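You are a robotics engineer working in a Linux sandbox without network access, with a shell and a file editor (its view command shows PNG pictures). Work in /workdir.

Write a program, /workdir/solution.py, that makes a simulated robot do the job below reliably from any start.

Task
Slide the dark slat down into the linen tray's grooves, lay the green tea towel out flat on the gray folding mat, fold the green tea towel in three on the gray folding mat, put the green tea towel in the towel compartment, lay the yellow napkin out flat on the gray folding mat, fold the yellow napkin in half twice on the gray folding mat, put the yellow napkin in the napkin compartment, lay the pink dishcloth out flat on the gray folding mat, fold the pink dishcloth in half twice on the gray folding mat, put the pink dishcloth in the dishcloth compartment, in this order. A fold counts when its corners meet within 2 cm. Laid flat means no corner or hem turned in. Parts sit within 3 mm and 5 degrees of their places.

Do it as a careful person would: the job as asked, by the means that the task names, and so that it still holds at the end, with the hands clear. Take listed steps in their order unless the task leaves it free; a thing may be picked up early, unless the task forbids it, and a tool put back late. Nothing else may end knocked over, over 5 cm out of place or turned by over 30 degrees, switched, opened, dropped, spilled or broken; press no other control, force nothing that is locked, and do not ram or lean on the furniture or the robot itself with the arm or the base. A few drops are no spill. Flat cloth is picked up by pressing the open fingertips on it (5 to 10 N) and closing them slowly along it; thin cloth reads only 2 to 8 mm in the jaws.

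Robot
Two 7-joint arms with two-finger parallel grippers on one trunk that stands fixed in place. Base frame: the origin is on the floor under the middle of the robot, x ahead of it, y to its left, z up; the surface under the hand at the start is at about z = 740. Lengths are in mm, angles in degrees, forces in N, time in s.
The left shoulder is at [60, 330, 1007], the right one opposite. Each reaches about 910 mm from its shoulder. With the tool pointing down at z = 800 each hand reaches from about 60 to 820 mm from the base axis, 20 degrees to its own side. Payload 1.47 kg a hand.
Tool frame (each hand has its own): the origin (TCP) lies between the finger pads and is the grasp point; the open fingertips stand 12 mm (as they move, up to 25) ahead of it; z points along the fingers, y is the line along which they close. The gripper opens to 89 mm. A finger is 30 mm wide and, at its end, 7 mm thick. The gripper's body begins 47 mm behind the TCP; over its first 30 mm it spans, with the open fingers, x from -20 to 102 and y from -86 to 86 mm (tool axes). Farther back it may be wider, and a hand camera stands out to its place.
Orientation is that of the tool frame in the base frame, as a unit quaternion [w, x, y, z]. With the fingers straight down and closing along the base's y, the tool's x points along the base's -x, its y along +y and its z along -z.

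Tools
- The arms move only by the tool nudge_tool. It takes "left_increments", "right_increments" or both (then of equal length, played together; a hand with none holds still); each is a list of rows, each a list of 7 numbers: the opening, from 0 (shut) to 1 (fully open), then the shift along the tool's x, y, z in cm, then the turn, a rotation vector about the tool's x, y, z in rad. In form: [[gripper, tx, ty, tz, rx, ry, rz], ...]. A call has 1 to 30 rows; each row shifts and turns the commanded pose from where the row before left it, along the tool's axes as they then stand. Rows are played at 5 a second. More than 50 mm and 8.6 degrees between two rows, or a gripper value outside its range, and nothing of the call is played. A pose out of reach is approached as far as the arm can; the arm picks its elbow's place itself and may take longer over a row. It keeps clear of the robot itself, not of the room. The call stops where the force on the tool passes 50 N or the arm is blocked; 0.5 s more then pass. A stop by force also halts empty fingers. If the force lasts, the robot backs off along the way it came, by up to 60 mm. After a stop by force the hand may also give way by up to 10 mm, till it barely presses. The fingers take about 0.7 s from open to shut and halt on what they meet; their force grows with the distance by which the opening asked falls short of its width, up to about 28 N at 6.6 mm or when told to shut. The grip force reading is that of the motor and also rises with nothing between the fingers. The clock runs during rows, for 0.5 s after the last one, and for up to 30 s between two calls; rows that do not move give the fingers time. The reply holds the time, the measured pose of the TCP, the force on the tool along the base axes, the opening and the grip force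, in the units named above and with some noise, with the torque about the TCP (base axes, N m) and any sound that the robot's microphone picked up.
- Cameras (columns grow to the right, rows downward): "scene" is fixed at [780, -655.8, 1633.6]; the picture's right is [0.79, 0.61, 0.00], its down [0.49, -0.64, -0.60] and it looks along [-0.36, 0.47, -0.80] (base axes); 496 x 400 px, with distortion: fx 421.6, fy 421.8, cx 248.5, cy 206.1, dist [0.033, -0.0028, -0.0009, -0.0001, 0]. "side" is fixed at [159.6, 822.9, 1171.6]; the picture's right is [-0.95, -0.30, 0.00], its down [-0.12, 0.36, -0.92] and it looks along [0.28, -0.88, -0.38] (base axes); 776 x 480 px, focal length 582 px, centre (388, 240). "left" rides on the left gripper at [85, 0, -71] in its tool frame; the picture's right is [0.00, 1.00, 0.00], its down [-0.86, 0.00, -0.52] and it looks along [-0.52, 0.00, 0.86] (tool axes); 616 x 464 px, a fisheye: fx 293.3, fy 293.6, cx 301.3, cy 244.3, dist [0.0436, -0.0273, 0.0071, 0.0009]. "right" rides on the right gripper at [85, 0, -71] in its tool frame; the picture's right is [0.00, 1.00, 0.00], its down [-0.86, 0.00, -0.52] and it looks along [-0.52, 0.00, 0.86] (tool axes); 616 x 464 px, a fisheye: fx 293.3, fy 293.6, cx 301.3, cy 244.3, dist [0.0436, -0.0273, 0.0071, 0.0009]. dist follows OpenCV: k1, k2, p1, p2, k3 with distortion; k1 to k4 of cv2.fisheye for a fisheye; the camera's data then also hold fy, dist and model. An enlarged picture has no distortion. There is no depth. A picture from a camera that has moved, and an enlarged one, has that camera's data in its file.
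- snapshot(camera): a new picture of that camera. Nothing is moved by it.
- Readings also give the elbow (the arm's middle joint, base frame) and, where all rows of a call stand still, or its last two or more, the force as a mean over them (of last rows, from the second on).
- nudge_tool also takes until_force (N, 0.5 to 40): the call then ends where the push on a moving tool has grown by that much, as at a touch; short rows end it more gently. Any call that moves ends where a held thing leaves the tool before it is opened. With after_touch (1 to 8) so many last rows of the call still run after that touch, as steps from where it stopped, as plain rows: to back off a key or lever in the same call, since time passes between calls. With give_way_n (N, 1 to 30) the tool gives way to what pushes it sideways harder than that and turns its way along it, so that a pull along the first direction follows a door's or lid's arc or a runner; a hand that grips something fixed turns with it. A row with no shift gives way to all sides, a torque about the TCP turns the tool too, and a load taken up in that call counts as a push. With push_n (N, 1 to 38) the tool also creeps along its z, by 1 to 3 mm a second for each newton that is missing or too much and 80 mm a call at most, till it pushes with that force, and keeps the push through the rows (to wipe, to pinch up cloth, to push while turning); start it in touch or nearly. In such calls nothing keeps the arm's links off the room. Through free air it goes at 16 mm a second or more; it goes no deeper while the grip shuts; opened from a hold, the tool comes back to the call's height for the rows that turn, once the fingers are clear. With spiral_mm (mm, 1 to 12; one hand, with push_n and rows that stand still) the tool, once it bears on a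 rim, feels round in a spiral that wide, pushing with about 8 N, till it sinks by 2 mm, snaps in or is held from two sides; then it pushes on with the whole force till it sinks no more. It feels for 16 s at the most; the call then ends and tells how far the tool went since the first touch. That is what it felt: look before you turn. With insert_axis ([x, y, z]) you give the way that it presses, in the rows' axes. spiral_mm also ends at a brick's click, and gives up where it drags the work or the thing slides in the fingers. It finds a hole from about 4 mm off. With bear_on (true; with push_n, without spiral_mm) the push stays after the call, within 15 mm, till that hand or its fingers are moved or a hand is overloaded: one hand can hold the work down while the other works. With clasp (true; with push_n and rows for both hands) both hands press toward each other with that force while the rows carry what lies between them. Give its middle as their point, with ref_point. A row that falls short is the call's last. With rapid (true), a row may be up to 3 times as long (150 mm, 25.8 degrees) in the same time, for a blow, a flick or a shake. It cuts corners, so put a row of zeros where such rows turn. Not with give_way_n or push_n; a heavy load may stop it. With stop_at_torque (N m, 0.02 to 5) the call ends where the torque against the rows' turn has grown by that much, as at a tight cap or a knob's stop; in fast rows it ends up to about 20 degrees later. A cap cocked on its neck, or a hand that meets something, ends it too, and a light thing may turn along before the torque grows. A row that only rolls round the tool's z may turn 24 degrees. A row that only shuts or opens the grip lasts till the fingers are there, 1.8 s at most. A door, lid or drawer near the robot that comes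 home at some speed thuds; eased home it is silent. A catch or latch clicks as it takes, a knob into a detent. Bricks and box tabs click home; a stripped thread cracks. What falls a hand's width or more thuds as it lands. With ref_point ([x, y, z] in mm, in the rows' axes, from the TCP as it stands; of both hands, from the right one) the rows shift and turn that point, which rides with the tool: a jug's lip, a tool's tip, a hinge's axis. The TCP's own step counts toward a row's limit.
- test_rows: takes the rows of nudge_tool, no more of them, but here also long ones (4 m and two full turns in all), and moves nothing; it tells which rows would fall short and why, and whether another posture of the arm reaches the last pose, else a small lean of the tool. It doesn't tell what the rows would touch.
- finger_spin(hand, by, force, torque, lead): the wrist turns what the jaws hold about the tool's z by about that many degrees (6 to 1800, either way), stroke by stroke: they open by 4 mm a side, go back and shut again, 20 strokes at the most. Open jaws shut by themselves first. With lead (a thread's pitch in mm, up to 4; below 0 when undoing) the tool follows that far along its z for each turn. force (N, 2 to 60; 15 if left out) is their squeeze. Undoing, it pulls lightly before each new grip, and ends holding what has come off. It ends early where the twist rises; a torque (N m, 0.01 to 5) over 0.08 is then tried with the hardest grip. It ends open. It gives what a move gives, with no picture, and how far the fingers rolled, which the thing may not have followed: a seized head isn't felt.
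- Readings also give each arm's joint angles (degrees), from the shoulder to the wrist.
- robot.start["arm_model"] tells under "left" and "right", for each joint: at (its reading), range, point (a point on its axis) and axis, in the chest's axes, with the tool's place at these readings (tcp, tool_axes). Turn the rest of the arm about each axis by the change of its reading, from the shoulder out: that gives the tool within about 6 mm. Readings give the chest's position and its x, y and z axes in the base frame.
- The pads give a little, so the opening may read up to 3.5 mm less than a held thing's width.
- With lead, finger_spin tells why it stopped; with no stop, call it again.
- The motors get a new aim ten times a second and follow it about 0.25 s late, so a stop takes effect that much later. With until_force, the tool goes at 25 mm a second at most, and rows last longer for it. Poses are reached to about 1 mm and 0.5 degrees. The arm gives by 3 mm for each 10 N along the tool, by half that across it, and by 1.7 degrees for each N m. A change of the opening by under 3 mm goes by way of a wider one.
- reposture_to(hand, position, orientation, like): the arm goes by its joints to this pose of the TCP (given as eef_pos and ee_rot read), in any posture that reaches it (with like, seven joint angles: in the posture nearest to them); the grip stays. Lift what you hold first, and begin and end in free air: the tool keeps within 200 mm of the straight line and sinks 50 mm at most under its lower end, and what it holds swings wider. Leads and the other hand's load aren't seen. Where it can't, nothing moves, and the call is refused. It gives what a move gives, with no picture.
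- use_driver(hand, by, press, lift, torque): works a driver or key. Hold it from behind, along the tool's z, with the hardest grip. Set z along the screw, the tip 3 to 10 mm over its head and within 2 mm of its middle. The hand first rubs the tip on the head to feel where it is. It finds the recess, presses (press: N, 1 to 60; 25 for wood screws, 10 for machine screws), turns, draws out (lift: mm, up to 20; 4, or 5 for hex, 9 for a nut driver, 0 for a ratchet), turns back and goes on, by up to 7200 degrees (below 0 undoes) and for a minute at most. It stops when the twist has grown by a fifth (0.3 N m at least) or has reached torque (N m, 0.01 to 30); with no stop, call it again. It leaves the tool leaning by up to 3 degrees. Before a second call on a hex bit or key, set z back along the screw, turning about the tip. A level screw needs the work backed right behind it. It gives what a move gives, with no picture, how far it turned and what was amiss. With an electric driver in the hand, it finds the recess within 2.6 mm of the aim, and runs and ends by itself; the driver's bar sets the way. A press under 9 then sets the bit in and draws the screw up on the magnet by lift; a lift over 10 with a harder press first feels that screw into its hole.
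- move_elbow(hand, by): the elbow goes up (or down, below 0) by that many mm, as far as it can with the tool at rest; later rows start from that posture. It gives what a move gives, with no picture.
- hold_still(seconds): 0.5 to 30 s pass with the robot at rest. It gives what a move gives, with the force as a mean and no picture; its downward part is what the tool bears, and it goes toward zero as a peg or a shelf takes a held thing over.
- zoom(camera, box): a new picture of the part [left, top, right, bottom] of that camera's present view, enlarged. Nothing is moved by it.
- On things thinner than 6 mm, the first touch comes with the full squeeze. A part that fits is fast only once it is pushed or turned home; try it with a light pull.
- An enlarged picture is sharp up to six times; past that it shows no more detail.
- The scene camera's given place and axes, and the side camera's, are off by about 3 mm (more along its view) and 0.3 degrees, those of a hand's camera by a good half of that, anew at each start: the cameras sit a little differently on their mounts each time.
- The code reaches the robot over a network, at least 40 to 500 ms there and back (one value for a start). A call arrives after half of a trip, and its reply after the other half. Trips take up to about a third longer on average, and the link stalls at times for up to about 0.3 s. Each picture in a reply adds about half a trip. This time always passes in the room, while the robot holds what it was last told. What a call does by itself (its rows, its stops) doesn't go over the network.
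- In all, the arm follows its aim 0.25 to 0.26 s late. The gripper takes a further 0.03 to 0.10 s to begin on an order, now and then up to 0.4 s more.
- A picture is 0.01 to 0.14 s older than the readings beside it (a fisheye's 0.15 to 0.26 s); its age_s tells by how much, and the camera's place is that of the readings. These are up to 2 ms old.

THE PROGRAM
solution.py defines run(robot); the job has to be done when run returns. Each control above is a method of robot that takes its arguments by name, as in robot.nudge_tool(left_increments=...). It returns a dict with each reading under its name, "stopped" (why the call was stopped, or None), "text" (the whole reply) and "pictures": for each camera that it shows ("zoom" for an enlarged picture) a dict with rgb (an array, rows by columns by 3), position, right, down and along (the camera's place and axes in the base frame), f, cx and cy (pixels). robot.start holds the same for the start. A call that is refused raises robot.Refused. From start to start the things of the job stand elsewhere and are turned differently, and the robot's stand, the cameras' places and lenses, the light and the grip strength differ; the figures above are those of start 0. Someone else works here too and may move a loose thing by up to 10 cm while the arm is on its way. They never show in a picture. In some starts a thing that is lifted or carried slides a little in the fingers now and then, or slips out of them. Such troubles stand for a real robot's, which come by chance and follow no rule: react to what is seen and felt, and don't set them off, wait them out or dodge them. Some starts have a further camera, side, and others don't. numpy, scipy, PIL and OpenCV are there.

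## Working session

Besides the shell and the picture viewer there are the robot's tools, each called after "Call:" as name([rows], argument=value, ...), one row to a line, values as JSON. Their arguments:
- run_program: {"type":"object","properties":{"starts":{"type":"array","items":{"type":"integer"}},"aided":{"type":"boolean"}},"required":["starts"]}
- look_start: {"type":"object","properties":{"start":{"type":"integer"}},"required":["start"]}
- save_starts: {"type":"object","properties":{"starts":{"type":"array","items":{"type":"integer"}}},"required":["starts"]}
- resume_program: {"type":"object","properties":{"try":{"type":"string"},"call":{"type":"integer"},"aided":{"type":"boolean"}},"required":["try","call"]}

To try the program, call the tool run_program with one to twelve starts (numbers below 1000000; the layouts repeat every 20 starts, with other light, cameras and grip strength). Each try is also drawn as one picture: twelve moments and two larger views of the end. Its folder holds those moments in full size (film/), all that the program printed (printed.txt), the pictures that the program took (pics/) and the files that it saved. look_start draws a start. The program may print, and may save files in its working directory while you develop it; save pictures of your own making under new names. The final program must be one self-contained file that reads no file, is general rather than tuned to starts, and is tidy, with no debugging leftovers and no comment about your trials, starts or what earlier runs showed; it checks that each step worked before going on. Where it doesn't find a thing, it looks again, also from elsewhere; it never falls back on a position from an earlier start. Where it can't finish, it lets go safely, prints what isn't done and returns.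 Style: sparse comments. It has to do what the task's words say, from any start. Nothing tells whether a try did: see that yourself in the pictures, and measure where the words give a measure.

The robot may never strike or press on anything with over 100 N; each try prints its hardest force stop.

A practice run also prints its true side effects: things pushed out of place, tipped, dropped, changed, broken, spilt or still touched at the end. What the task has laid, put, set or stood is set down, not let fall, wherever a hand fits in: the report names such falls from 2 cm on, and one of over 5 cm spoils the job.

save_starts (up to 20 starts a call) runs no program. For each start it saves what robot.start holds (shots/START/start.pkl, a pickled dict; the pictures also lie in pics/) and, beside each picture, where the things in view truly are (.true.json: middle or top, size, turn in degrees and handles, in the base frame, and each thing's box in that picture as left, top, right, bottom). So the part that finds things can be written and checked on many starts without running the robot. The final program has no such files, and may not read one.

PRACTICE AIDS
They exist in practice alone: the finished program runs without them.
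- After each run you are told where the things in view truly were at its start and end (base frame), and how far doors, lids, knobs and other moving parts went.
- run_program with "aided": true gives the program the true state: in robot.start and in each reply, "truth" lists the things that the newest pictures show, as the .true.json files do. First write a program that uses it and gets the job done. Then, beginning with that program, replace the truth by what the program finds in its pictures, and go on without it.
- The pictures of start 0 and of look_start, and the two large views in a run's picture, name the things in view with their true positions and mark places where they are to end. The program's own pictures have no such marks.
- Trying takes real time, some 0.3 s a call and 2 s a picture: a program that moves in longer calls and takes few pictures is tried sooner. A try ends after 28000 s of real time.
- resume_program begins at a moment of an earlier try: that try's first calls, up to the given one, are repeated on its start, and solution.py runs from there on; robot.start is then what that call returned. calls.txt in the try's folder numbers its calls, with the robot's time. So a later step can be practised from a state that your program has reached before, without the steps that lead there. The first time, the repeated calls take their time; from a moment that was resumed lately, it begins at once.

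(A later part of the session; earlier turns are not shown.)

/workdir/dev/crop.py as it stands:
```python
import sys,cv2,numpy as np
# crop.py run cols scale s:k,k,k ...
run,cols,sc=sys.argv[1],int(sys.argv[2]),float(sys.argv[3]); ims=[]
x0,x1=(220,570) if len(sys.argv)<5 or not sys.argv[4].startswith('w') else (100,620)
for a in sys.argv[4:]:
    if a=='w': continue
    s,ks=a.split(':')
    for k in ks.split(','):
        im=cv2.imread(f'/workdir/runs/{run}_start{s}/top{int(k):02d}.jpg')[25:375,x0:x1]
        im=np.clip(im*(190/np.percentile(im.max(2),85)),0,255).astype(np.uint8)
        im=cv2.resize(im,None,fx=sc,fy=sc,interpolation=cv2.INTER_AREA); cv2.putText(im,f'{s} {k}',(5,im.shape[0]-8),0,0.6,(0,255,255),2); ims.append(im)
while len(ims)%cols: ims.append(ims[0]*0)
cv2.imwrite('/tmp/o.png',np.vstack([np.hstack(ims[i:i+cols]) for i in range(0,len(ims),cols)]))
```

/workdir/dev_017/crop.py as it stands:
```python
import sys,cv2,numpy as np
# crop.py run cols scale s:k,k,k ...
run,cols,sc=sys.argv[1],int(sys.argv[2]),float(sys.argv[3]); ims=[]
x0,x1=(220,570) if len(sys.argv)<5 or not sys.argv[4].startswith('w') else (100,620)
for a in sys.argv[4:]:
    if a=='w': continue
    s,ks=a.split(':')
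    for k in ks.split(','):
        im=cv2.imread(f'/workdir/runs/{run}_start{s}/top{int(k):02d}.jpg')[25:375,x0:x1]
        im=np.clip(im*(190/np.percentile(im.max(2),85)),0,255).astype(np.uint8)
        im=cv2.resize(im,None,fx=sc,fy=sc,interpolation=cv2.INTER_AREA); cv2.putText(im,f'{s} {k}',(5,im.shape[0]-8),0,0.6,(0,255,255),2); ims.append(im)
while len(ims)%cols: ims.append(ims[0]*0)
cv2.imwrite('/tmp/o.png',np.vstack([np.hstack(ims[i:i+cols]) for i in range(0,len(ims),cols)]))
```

View /tmp/o1.png

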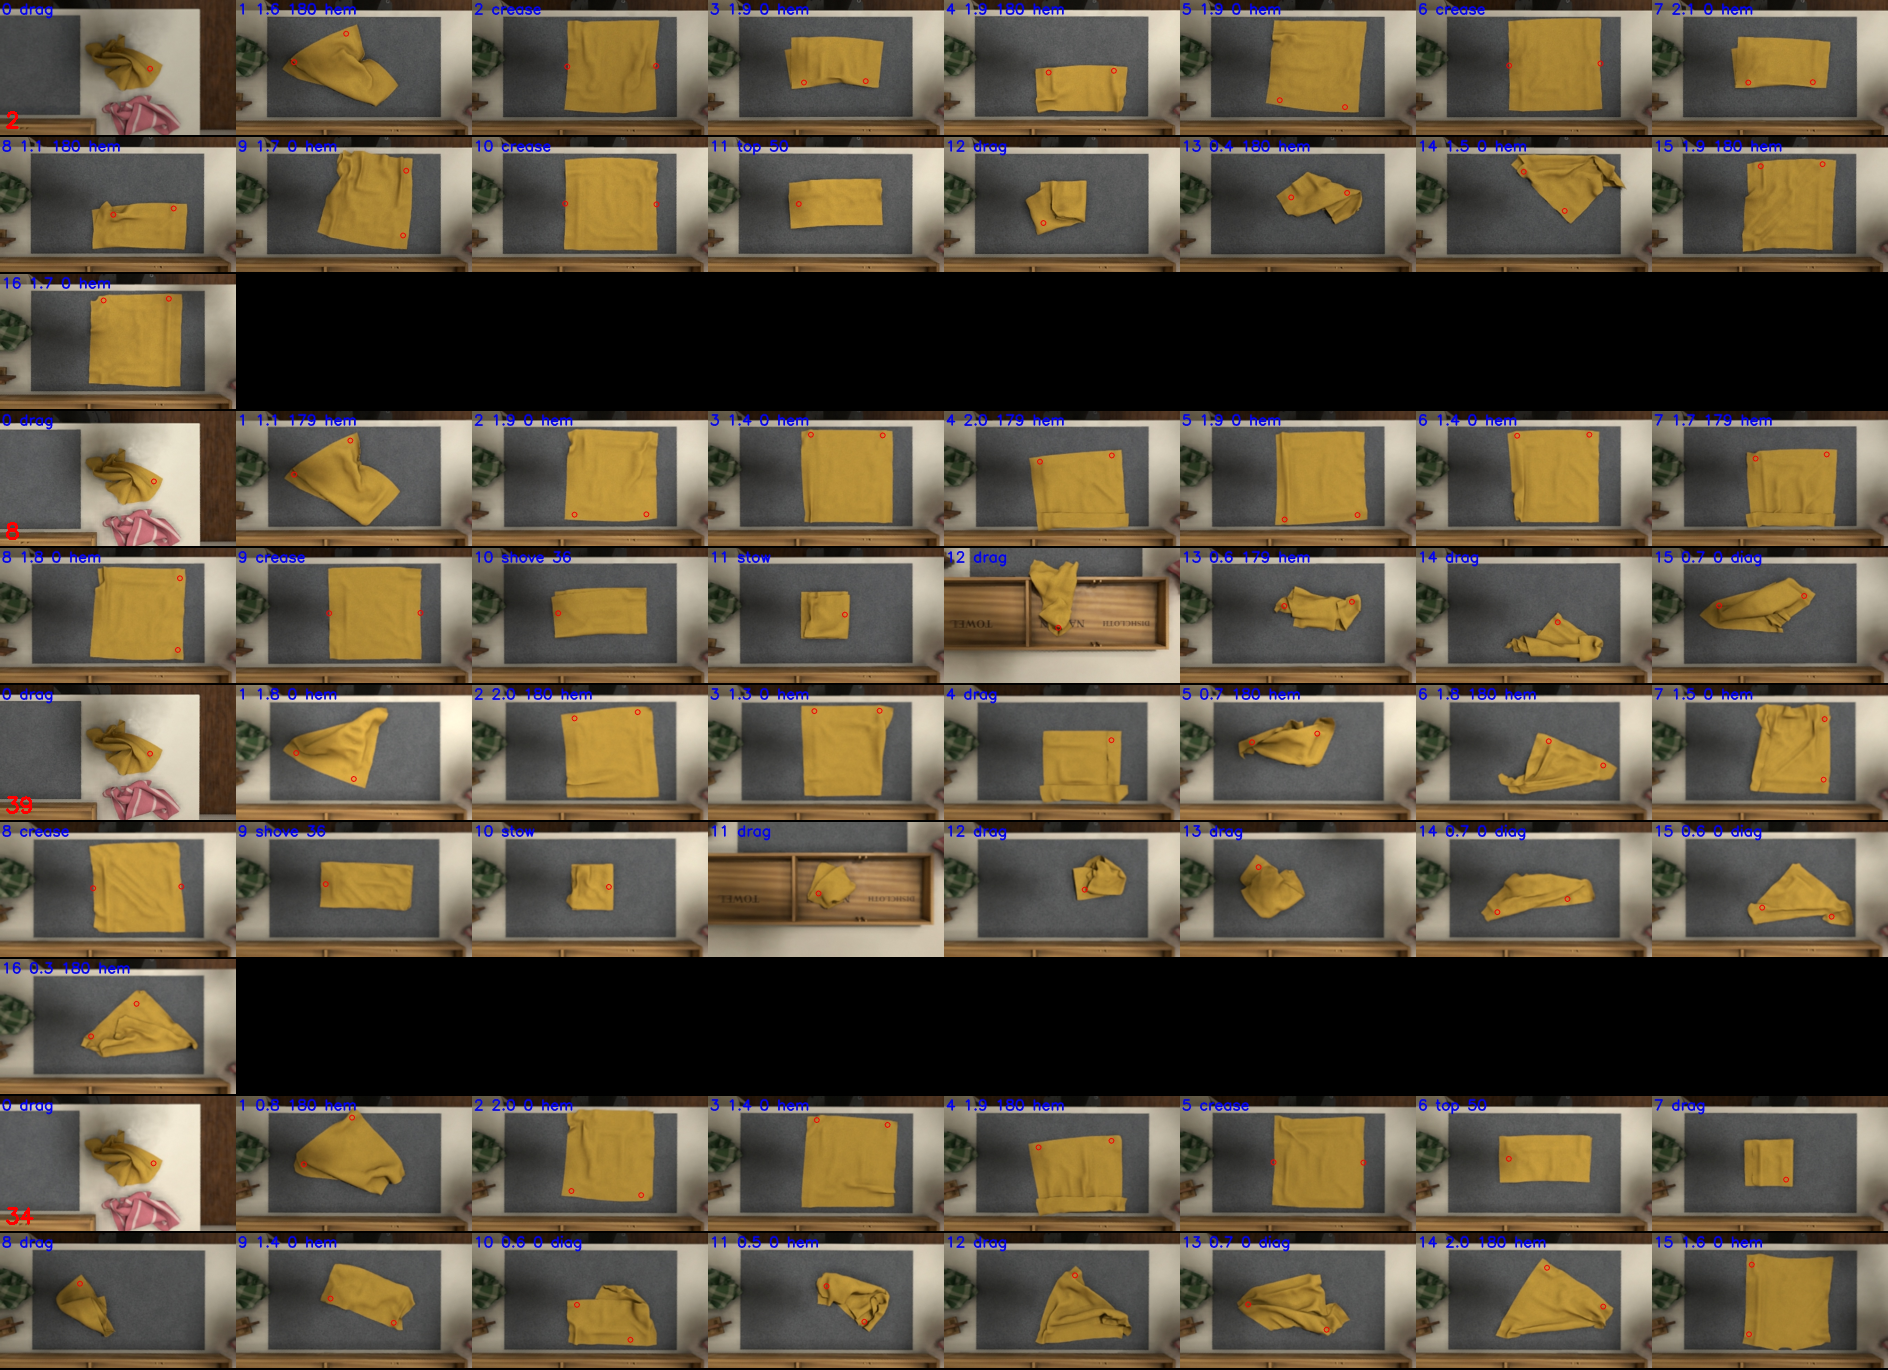

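View /tmp/o.png

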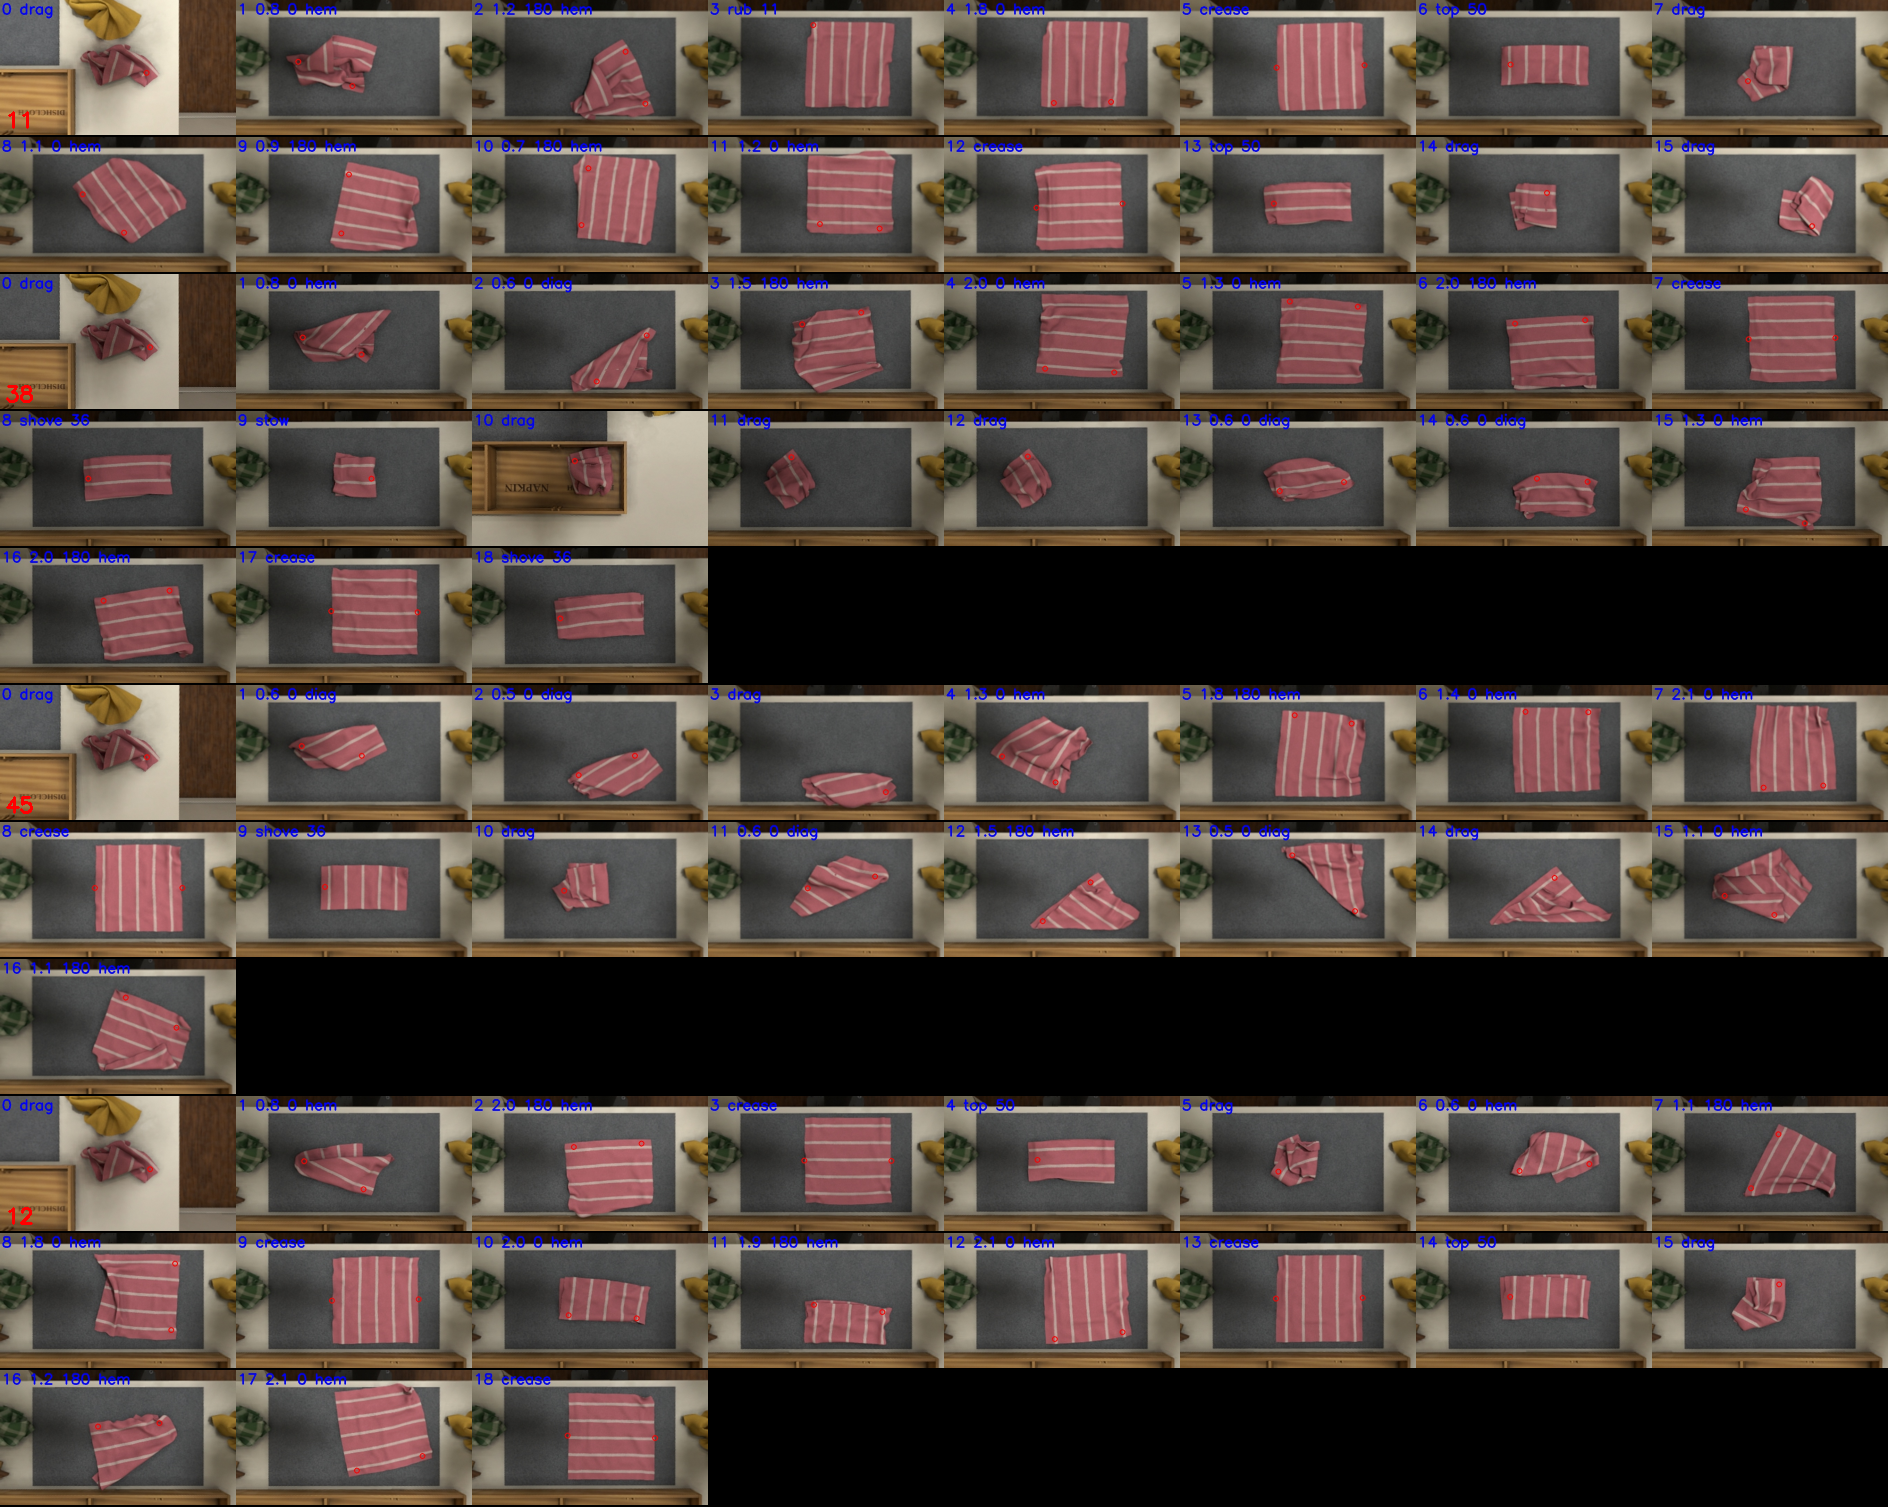

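```bash
cd /workdir; python3 dev/crop.py 018 6 0.9 8:11,12 39:10,11 38:9,10 34:7 2:12 11:7,14 45:10 12:5,15 13:10,14,15 15:5,6; for s in 39 45 2; do grep -B3 "force on the tool passed" runs/018_start$s/log.txt | cut -c1-270; done; grep -h "EXCESS [12]" runs/018_start*/log.txt | tr '\n' ' '
```

```text
  157.2 n16 l [393, 146, 1003, 180, 0, 0, 0] err [-2.7, -71.5, 0.8, -0.3] F [-0.2, -1.5, 0.0] w 2.3 q [79, -18, -38, 121, -9, 71, 45] | r [394, -161, 1003, -180, 0, 0, 0] err [-0.9, 71.6, -3.3, -0.1] F [0.0, 2.4, 0.6] w 2.6 q [36, -14, -2, 123, 2, 70, 34] STOP stopped i
STRETCH 162 True 2.3 2.6
  159.7 n6 l [583, 74, 1038, 180, 0, 0, 0] err [-4.3, -0.1, -1.2, -0.3] F [0.4, -0.2, 0.1] w 2.3 q [58, 27, -45, 73, 18, 87, 15] | r [584, -88, 1038, -180, 0, 0, 0] err [-2.8, -0.9, -3.6, -0.1] F [-0.9, 0.4, -0.6] w 2.6 q [29, 20, -6, 76, 2, 84, 24] 
  163.7 n16 l [284, 61, 746, 180, 0, -2, 0] err [-3.2, 2.2, 2.4, -0.2] F [-0.1, -0.4, 0.1] w 2.3 q [86, 1, -35, 156, 4, 23, 47] | r [285, -77, 746, -180, 0, 2, 0] err [-1.5, -3.3, -0.9, -0.1] F [-0.2, -0.1, 0.5] w 2.6 q [41, 0, 7, 157, 2, 22, 46] STOP stopped in row 16 
SETBACK stopped in row 16 (right hand): the force on the tool passed its limit at 50 N (the readings are from after the stop); the commanded pose is now the measured one
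  164.7 n7 l [289, 87, 743, 180, 0, 0, 36] err [-1.4, -2.0, 1.4, 0.0] F [-1.3, 1.4, 5.1] w 35.8 q [24, 0, 23, 156, 0, 24, 47] | r [287, -94, 743, -180, 0, 0, 36] err [-0.6, -4.1, 2.1, -0.1] F [-0.1, 0.4, -0.1] w 36.4 q [-35, -12, 86, 157, 28, 26, 26] 
  166.4 n3 l [289, 87, 743, 180, 0, 0, 36] err [-1.4, -2.0, 1.4, 0.0] F [-0.8, 1.1, 3.9] w 35.8 q [24, 0, 23, 156, 0, 24, 47] | r [287, -94, 741, -180, 0, 0, 36] err [0.3, -1.9, 3.1, 0.1] F [-2.5, -0.8, 8.3] w 35.8 q [-38, -12, 89, 157, 27, 26, 27] 
PRESS [('left', np.float64(3.9)), ('right', np.float64(8.3))]
  168.1 n6 l [289, 68, 743, 180, 0, 0, 0] err [-0.6, -1.3, 2.6, 0.5] F [-1.0, 0.2, -0.5] w 2.5 q [26, 2, 23, 154, -3, 24, 51] | r [287, -74, 742, -180, 0, 0, 0] err [1.2, -4.3, 3.2, -0.2] F [0.0, -1.8, 2.5] w 3.1 q [-45, -12, 98, 154, 26, 27, 30] STOP stopped in row 6 (
SETBACK stopped in row 6 (right hand): the force on the tool passed its limit at 50 N (the readings are from after the stop); the commanded pose is now the measured one
STRETCH 146 True 2.6 1.9
  207.4 n6 l [587, 64, 1038, 180, 0, 0, 0] err [1.4, -0.1, -0.7, -0.1] F [0.9, -1.3, -0.3] w 2.6 q [61, 34, -54, 68, 26, 91, 13] | r [587, -82, 1038, -180, 0, 0, 0] err [4.0, -1.7, 2.4, -0.1] F [0.5, 0.5, 0.5] w 1.9 q [9, 24, 22, 71, -9, 87, 30] 
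  211.4 n16 l [288, 51, 746, 180, 0, -6, 0] err [-1.6, 2.7, -1.0, 0.0] F [-3.7, 1.9, 8.7] w 2.6 q [116, 5, -63, 155, 24, 20, 31] | r [288, -71, 746, -180, 0, 6, 0] err [2.4, -2.1, 1.9, 0.0] F [-0.3, -1.0, 0.4] w 1.9 q [17, -1, 31, 158, 14, 18, 34] 
  212.8 n3 l [288, 51, 743, 180, 0, -6, 0] err [-0.8, 2.3, 2.0, 0.0] F [-9.7, 7.4, 28.4] w 2.6 q [115, 6, -63, 154, 24, 21, 31] | r [288, -71, 743, -180, 0, 6, 0] err [2.3, -1.7, 3.1, 0.0] F [-0.1, 0.3, 2.4] w 1.9 q [17, 0, 31, 158, 14, 18, 35] STOP stopped in row 3 (le
SETBACK stopped in row 3 (left hand): the force on the tool passed its limit at 50 N (the readings are from after the stop); the commanded pose is now the measured one
EXCESS 1 [  2.2 -11.7   0.7  -8.8] EXCESS 2 [32.1 40.5 16.1  5.6] EXCESS 1 [ -94.8   40.5 -110.7    5.6] EXCESS 1 [  6.2  -0.6  -2.2 -10.4] EXCESS 2 [14.6  8.8 -0.9  0.2] EXCESS 1 [-110.6    8.8 -126.2    0.2] EXCESS 1 [  0.2 -13.6   1.7   5. ] EXCESS 2 [ 9.6  2.5  3.7 -4.9] EXCESS 1 [-116.7    2.5 -122.6   -4.9] EXCESS 1 [ 14.4   6.5  -1.1 -15.1] EXCESS 1 [12.8  3.6 -3.3  1.9] EXCESS 2 [43.5 35.4  2.4 -3.5] EXCESS 1 [ -82.6   35.4 -123.7   -3.5] EXCESS 1 [13.7 10.   2.3 -8. ] EXCESS 1 [1.9 7.8 6.1 8.8] EXCESS 1 [ 44.8  50.1 138.   25.4] EXCESS 1 [10.3  8.   1.3 -0.7] EXCESS 1 [-43.3  24.3 -31.9  44.6] EXCESS 1 [ 6.5  9.9 14.1  6.6] EXCESS 1 [  8.2  14.  -14.4  -1.7] EXCESS 1 [16.9 17.9  0.6 -1. ] EXCESS 1 [18.5 15.1  0.9 -1.2] EXCESS 1 [3.2 2.  1.5 1.6] EXCESS 2 [ 54.4  13.7  11.9 -10.7] EXCESS 1 [ -77.6   13.7 -120.1  -10.7] EXCESS 1 [8.9 3.4 0.3 3.9] EXCESS 2 [12.9  2.3  8.7  7.2] EXCESS 1 [-116.5    2.3 -120.6    7.2] EXCESS 1 [ 6.6  2.7  2.1 -9.1] EXCESS 2 [-7.2  2.7  4.6 -6.4] EXCESS 2 [ 15.1   4.4  -4.6 -13.8] EXCESS 1 [15.2  1.7  1.4  3.2] EXCESS 2 [35.6 25.   3.7  8. ] EXCESS 1 [ -88.6   25.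  -120.6    8. ] EXCESS 1 [9.6 3.  2.6 1.8] EXCESS 2 [  1.3   3.9   6.1 -12.3] EXCESS 2 [ -0.8 -37.5 -24.   -1.9] EXCESS 1 [ 2.6  5.6 -1.9  3.4] EXCESS 2 [58.9 21.7  9.3 -1.8] EXCESS 1 [ -67.7   21.7 -117.4   -1.8] EXCESS 1 [ 6.9  2.7  0.4 -0.3] EXCESS 2 [9.7 1.9 4.4 4.2] EXCESS 2 [ 86.6 -80.7  70.   17.6] 
```

View /tmp/o.png

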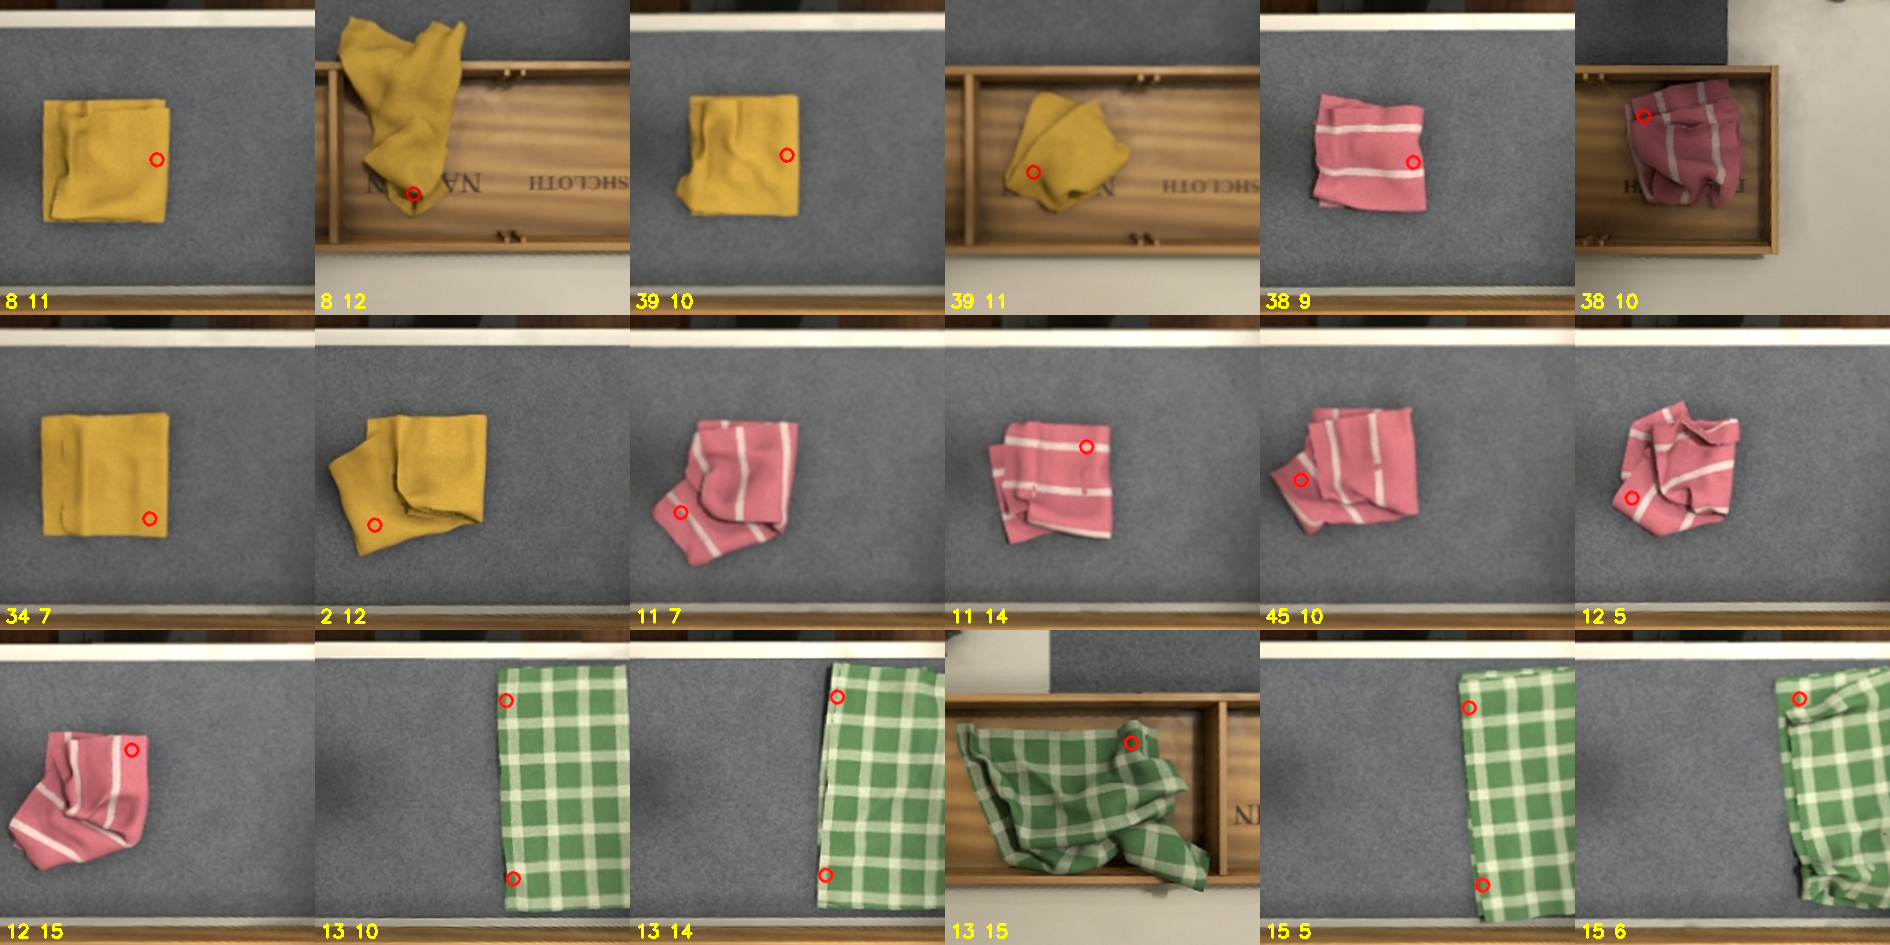

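```bash
cd /workdir; wc -l dev/p*.py; cat dev/p1_rig.py
```

```text
  261 dev/p1_rig.py
  293 dev/p2_see.py
  127 dev/p3_hold.py
  132 dev/p4_bench.py
  344 dev/p5_slat.py
   82 dev/p6_fingers.py
  415 dev/p7_cloth.py
   29 dev/p8_run.py
   29 dev/pairs.py
 1712 total
import itertools
import math
from typing import NamedTuple

import cv2
import numpy as np
from scipy import ndimage, optimize
from scipy.spatial.transform import Rotation

HANDS = ("left", "right")
SIDE = {"left": 1, "right": -1}
OTHER = {"left": "right", "right": "left"}
SHOULDER = {"left": np.array([60.0, 330.0, 1007.0]), "right": np.array([60.0, -330.0, 1007.0])}
FULL_OPEN = 89.0
TIP = 24.3  # shut fingertips ahead of the TCP
TABLE_Z = 740.0
MAT_Z = 743.0
TRAY_FLOOR = 746.0
RIM_Z = 782.0
MAT_SIZE = (290.0, 500.0, 3.0)
TRAY_SIZE = (192.0, 714.0, 42.0)
SLAT_SIZE = (174.0, 8.0, 50.0)
WALL = 8.0
CLOTHS = {"green": (416.0, 270.0), "yellow": (260.0, 260.0), "pink": (256.0, 256.0)}


def unit(v):
    v = np.asarray(v, float)
    return v / (np.linalg.norm(v) + 1e-12)


def heading(degrees):
    return np.array([math.cos(math.radians(degrees)), math.sin(math.radians(degrees))])


def bearing(v):
    return math.degrees(math.atan2(v[1], v[0]))


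def perp(v):
    return np.array([-v[1], v[0]])


def dist(a, b):
    return float(np.linalg.norm(np.subtract(a, b)))


def wrap(degrees, period=360.0):
    return (degrees + period / 2) % period - period / 2


def tip_lead(width):
    """How much farther the fingertips stand out at this opening than when shut."""
    return math.sqrt(55.0 ** 2 - (width / 2 - 9.0) ** 2) - 54.26


class Pose(NamedTuple):
    """Place of the shut fingertips, turn about the vertical, lean of the fingers, opening."""
    x: float
    y: float
    z: float
    yaw: float
    lx: float = 0.0
    ly: float = 0.0
    w: float = 0.0

    @property
    def xy(self):
        return np.array([self.x, self.y])

    @property
    def lean(self):
        return np.array([self.lx, self.ly])

    def but(self, xy=None, lean=None, up=0.0, **fields):
        if xy is not None:
            fields.update(x=xy[0], y=xy[1])
        if lean is not None:
            fields.update(lx=lean[0], ly=lean[1])
        fields["z"] = fields.get("z", self.z) + up
        return self._replace(**fields)

    def frame(self):
        c, s = heading(self.yaw)
        axes = cv2.Rodrigues(np.radians([self.ly, -self.lx, 0.0]))[0] @ [[-c, -s, 0], [-s, c, 0], [0, 0, -1]]
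        return np.array(self[:3]) - TIP * axes[:, 2], axes


def pose_of(tcp, axes, width, near_yaw):
    z = axes[:, 2]
    lean = unit(z[:2]) * math.degrees(math.acos(np.clip(-z[2], -1, 1)))
    upright = Rotation.from_rotvec([-lean[1], lean[0], 0.0], degrees=True).as_matrix() @ axes
    yaw = near_yaw + wrap(bearing(-upright[:, 0]) - near_yaw)
    return Pose(*(tcp + TIP * z), yaw, *lean, width)


def stretch_of(hand, pose):
    """Distance from the shoulder to the wrist at this pose."""
    tcp, axes = pose.frame()
    z = axes[:, 2]
    flange = tcp - 247.0 * z - SHOULDER[hand]
    along = flange @ z
    return math.hypot(along, np.linalg.norm(flange - along * z) - 76.0)


def reaching(hand, pose, axis=None):
    """The pose, leaning (only along axis, if given) so that the arm is neither overstretched nor doubled up."""
    away = unit(pose.xy - SHOULDER[hand][:2])
    if axis is not None:
        away = axis * np.sign(axis @ away)
    for _ in range(24):
        stretch = stretch_of(hand, pose)
        if stretch > 632:
            pose = pose.but(lean=pose.lean + 2 * away)
        elif stretch < 238 and pose.lean @ away > -23:
            pose = pose.but(lean=pose.lean - 2 * away)
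        else:
            break
    return pose


def wrist_turn(hand, xy, yaw):
    """Roughly how far the last joint is from its middle, with the fingers pointing down."""
    return yaw - SIDE[hand] * 180.0 - bearing(np.subtract(xy, SHOULDER[hand][:2]))


class Setback(Exception):
    """A step went wrong in a way that a new look and a new try may mend."""


class Rig:
    """Moves the hands through waypoints and keeps their commanded poses."""

    def __init__(self, robot):
        self.robot = robot
        self.last = robot.start
        self.aim = {}
        for h in HANDS:
            yaw = SIDE[h] * self.last[h + "_joint angles"][6] - wrist_turn(h, self.last[h + "_eef_pos"][:2], 0.0)
            self.aim[h] = Pose(0, 0, 0, yaw, w=self.width(h))
            self.aim[h] = self.measured(h)

    def width(self, hand):
        return self.last[hand + "_width"]

    def force(self, hand):
        return np.array(self.last.get(hand + "_mean force", self.last[hand + "_force"]), float)

    def measured(self, hand):
        w, x, y, z = self.last[hand + "_ee_rot"]
        return pose_of(np.array(self.last[hand + "_eef_pos"], float),
                       Rotation.from_quat([x, y, z, w]).as_matrix(), self.aim[hand].w, self.aim[hand].yaw)

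    def plan(self, paths, step, turn, least):
        """Cuts the waypoints into poses, one a row, in step for both hands."""
        chain = {h: [self.aim[h]] for h in paths}
        for i in range(max(map(len, paths.values()))):
            ends = {h: (np.array(chain[h][-1], float), np.array(p[min(i, len(p) - 1)], float))
                    for h, p in paths.items()}
            pace = step[i] if isinstance(step, (list, tuple)) else step
            count = least
            for a, b in ends.values():
                swing = abs(b[3] - a[3]) + dist(a[4:6], b[4:6])
                shift = dist(a[:3], b[:3]) + TIP * math.radians(dist(a[4:6], b[4:6]))
                count = max(count, math.ceil(shift / pace), math.ceil(swing / turn))
            for h, (a, b) in ends.items():
                chain[h] += [Pose(*(a + (b - a) * k / count)) for k in range(1, count + 1)]
        return chain

    @staticmethod
    def rows(chain):
        frames = [p.frame() for p in chain]
        return [[float(np.clip(p.w / FULL_OPEN, 0, 1)), *(r0.T @ (p1 - p0) / 10).tolist(),
                 *Rotation.from_matrix(r0.T @ r1).as_rotvec().tolist()]
                for p, (p0, r0), (p1, r1) in zip(chain[1:], frames, frames[1:])]

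    def move(self, paths, step=45.0, turn=8.0, least=1, rest=0, **options):
        """Plays waypoints (a pose or a list for each hand); gives the reason if it ended early."""
        paths = {h: [reaching(h, q) for q in ([p] if isinstance(p, Pose) else p)] for h, p in paths.items()}
        chain = {h: c + c[-1:] * rest for h, c in self.plan(paths, step, turn, least).items()}
        for first in range(0, len(next(iter(chain.values()))) - 1, 30):
            part = {h: c[first:first + 31] for h, c in chain.items()}
            self.last = self.robot.nudge_tool(**{h + "_increments": self.rows(c) for h, c in part.items()}, **options)
            why = self.last["stopped"]
            self.aim.update({h: c[-1] for h, c in part.items()})
            if not why and self.astray(part):
                self.trace(part, "astray")  # DEV
                self.last = self.robot.hold_still(seconds=0.6)
                if self.astray(part):
                    self.trace(part, "astray")  # DEV
                    self.aim.update({h: self.measured(h) for h in part if np.linalg.norm(self.force(h)) < 6})
                    return "a hand could not get to its place"
            self.trace(part, why)  # DEV
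            if why:
                for h, c in part.items():
                    self.aim[h] = self.on_path(h, c) if "row's line" in why else self.measured(h)
                return why
        return None

    def on_path(self, hand, chain):
        steps = np.linspace(np.array(chain[:-1], float), np.array(chain[1:], float), 30).reshape(-1, 7)
        return Pose(*steps[np.argmin(np.linalg.norm(steps[:, :3] - self.measured(hand)[:3], axis=1))])

    def astray(self, hands):
        return any(dist(self.measured(h)[:3], self.aim[h][:3]) > 14
                   or abs(self.measured(h).yaw - self.aim[h].yaw) > 6 for h in hands)

    def tidy_arm(self, hand):
        """Brings an elbow that has swung far round back to the top."""
        if abs(self.last[hand + "_joint angles"][2]) < 95:
            return
        p = self.aim[hand]
        tcp, axes = p.frame()
        x, y, z, w = Rotation.from_matrix(axes).as_quat()
        like = [-SIDE[hand] * bearing(p.xy - SHOULDER[hand][:2]), -20, 0, 130, 0, 70,
                SIDE[hand] * wrist_turn(hand, p.xy, p.yaw)]
        try:
            self.last = self.robot.reposture_to(hand=hand, position=tcp.tolist(), orientation=[w, x, y, z], like=like)
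        except self.robot.Refused as e:
            log("REFUSED", e)  # DEV
            return
        self.trace({hand: [p]}, "reposture")  # DEV
        if self.astray([hand]):
            self.aim[hand] = self.measured(hand)

    def go(self, paths, **how):
        why = self.move(paths, **how)
        if why:
            raise Setback(why)

    def reach(self, hand, pose, step):
        """An exact move through free air: what the arm falls short is made up."""
        for _ in range(3):
            self.go({hand: pose}, step=step, rest=1)
            self.aim[hand] = pose.but(**dict(zip("xyz", self.measured(hand))))
            if dist(self.aim[hand][:3], pose[:3]) < 0.9:
                break

    def travel(self, paths, rest=0):
        """A quick move of empty hands through free air."""
        self.go(paths, step=70.0, turn=20.0, rest=rest, rapid=True)
        for h in paths if rest else ():
            aim, seen = np.array(self.aim[h]), np.array(self.measured(h))
            if dist(aim[:3], seen[:3]) > 2.5 or dist(aim[3:6], seen[3:6]) > 0.7:
                self.aim[h] = Pose(*(aim + 0.8 * (seen - aim)))

    def snapshot(self, camera):
        return self.robot.snapshot(camera=camera)["pictures"][camera]

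    def trace(self, part, why):  # DEV
        r = self.last  # DEV
        out = []  # DEV
        for h, c in part.items():  # DEV
            m = self.measured(h)  # DEV
            out.append("%s %s err %s F %s w %.1f q %s" % (h[0], np.round(c[-1]).astype(int).tolist(), np.round(np.subtract(m[:4], c[-1][:4]), 1).tolist(), self.force(h).round(1).tolist(), self.width(h), np.round(r[h + "_joint angles"]).astype(int).tolist()))  # DEV
        log("  %.1f n%d" % (r["time_s"], len(c) - 1), " | ".join(out), (why or "") and "STOP " + why + " // " + " / ".join(l for l in r["text"].split("\n") if not l.startswith(("left_", "right_", "chest", "time"))))  # DEV


def log(*a):  # DEV
    LOG.write(" ".join(str(x) for x in a) + "\n"); LOG.flush()  # DEV
LOG = open("log.txt", "w")  # DEV
```

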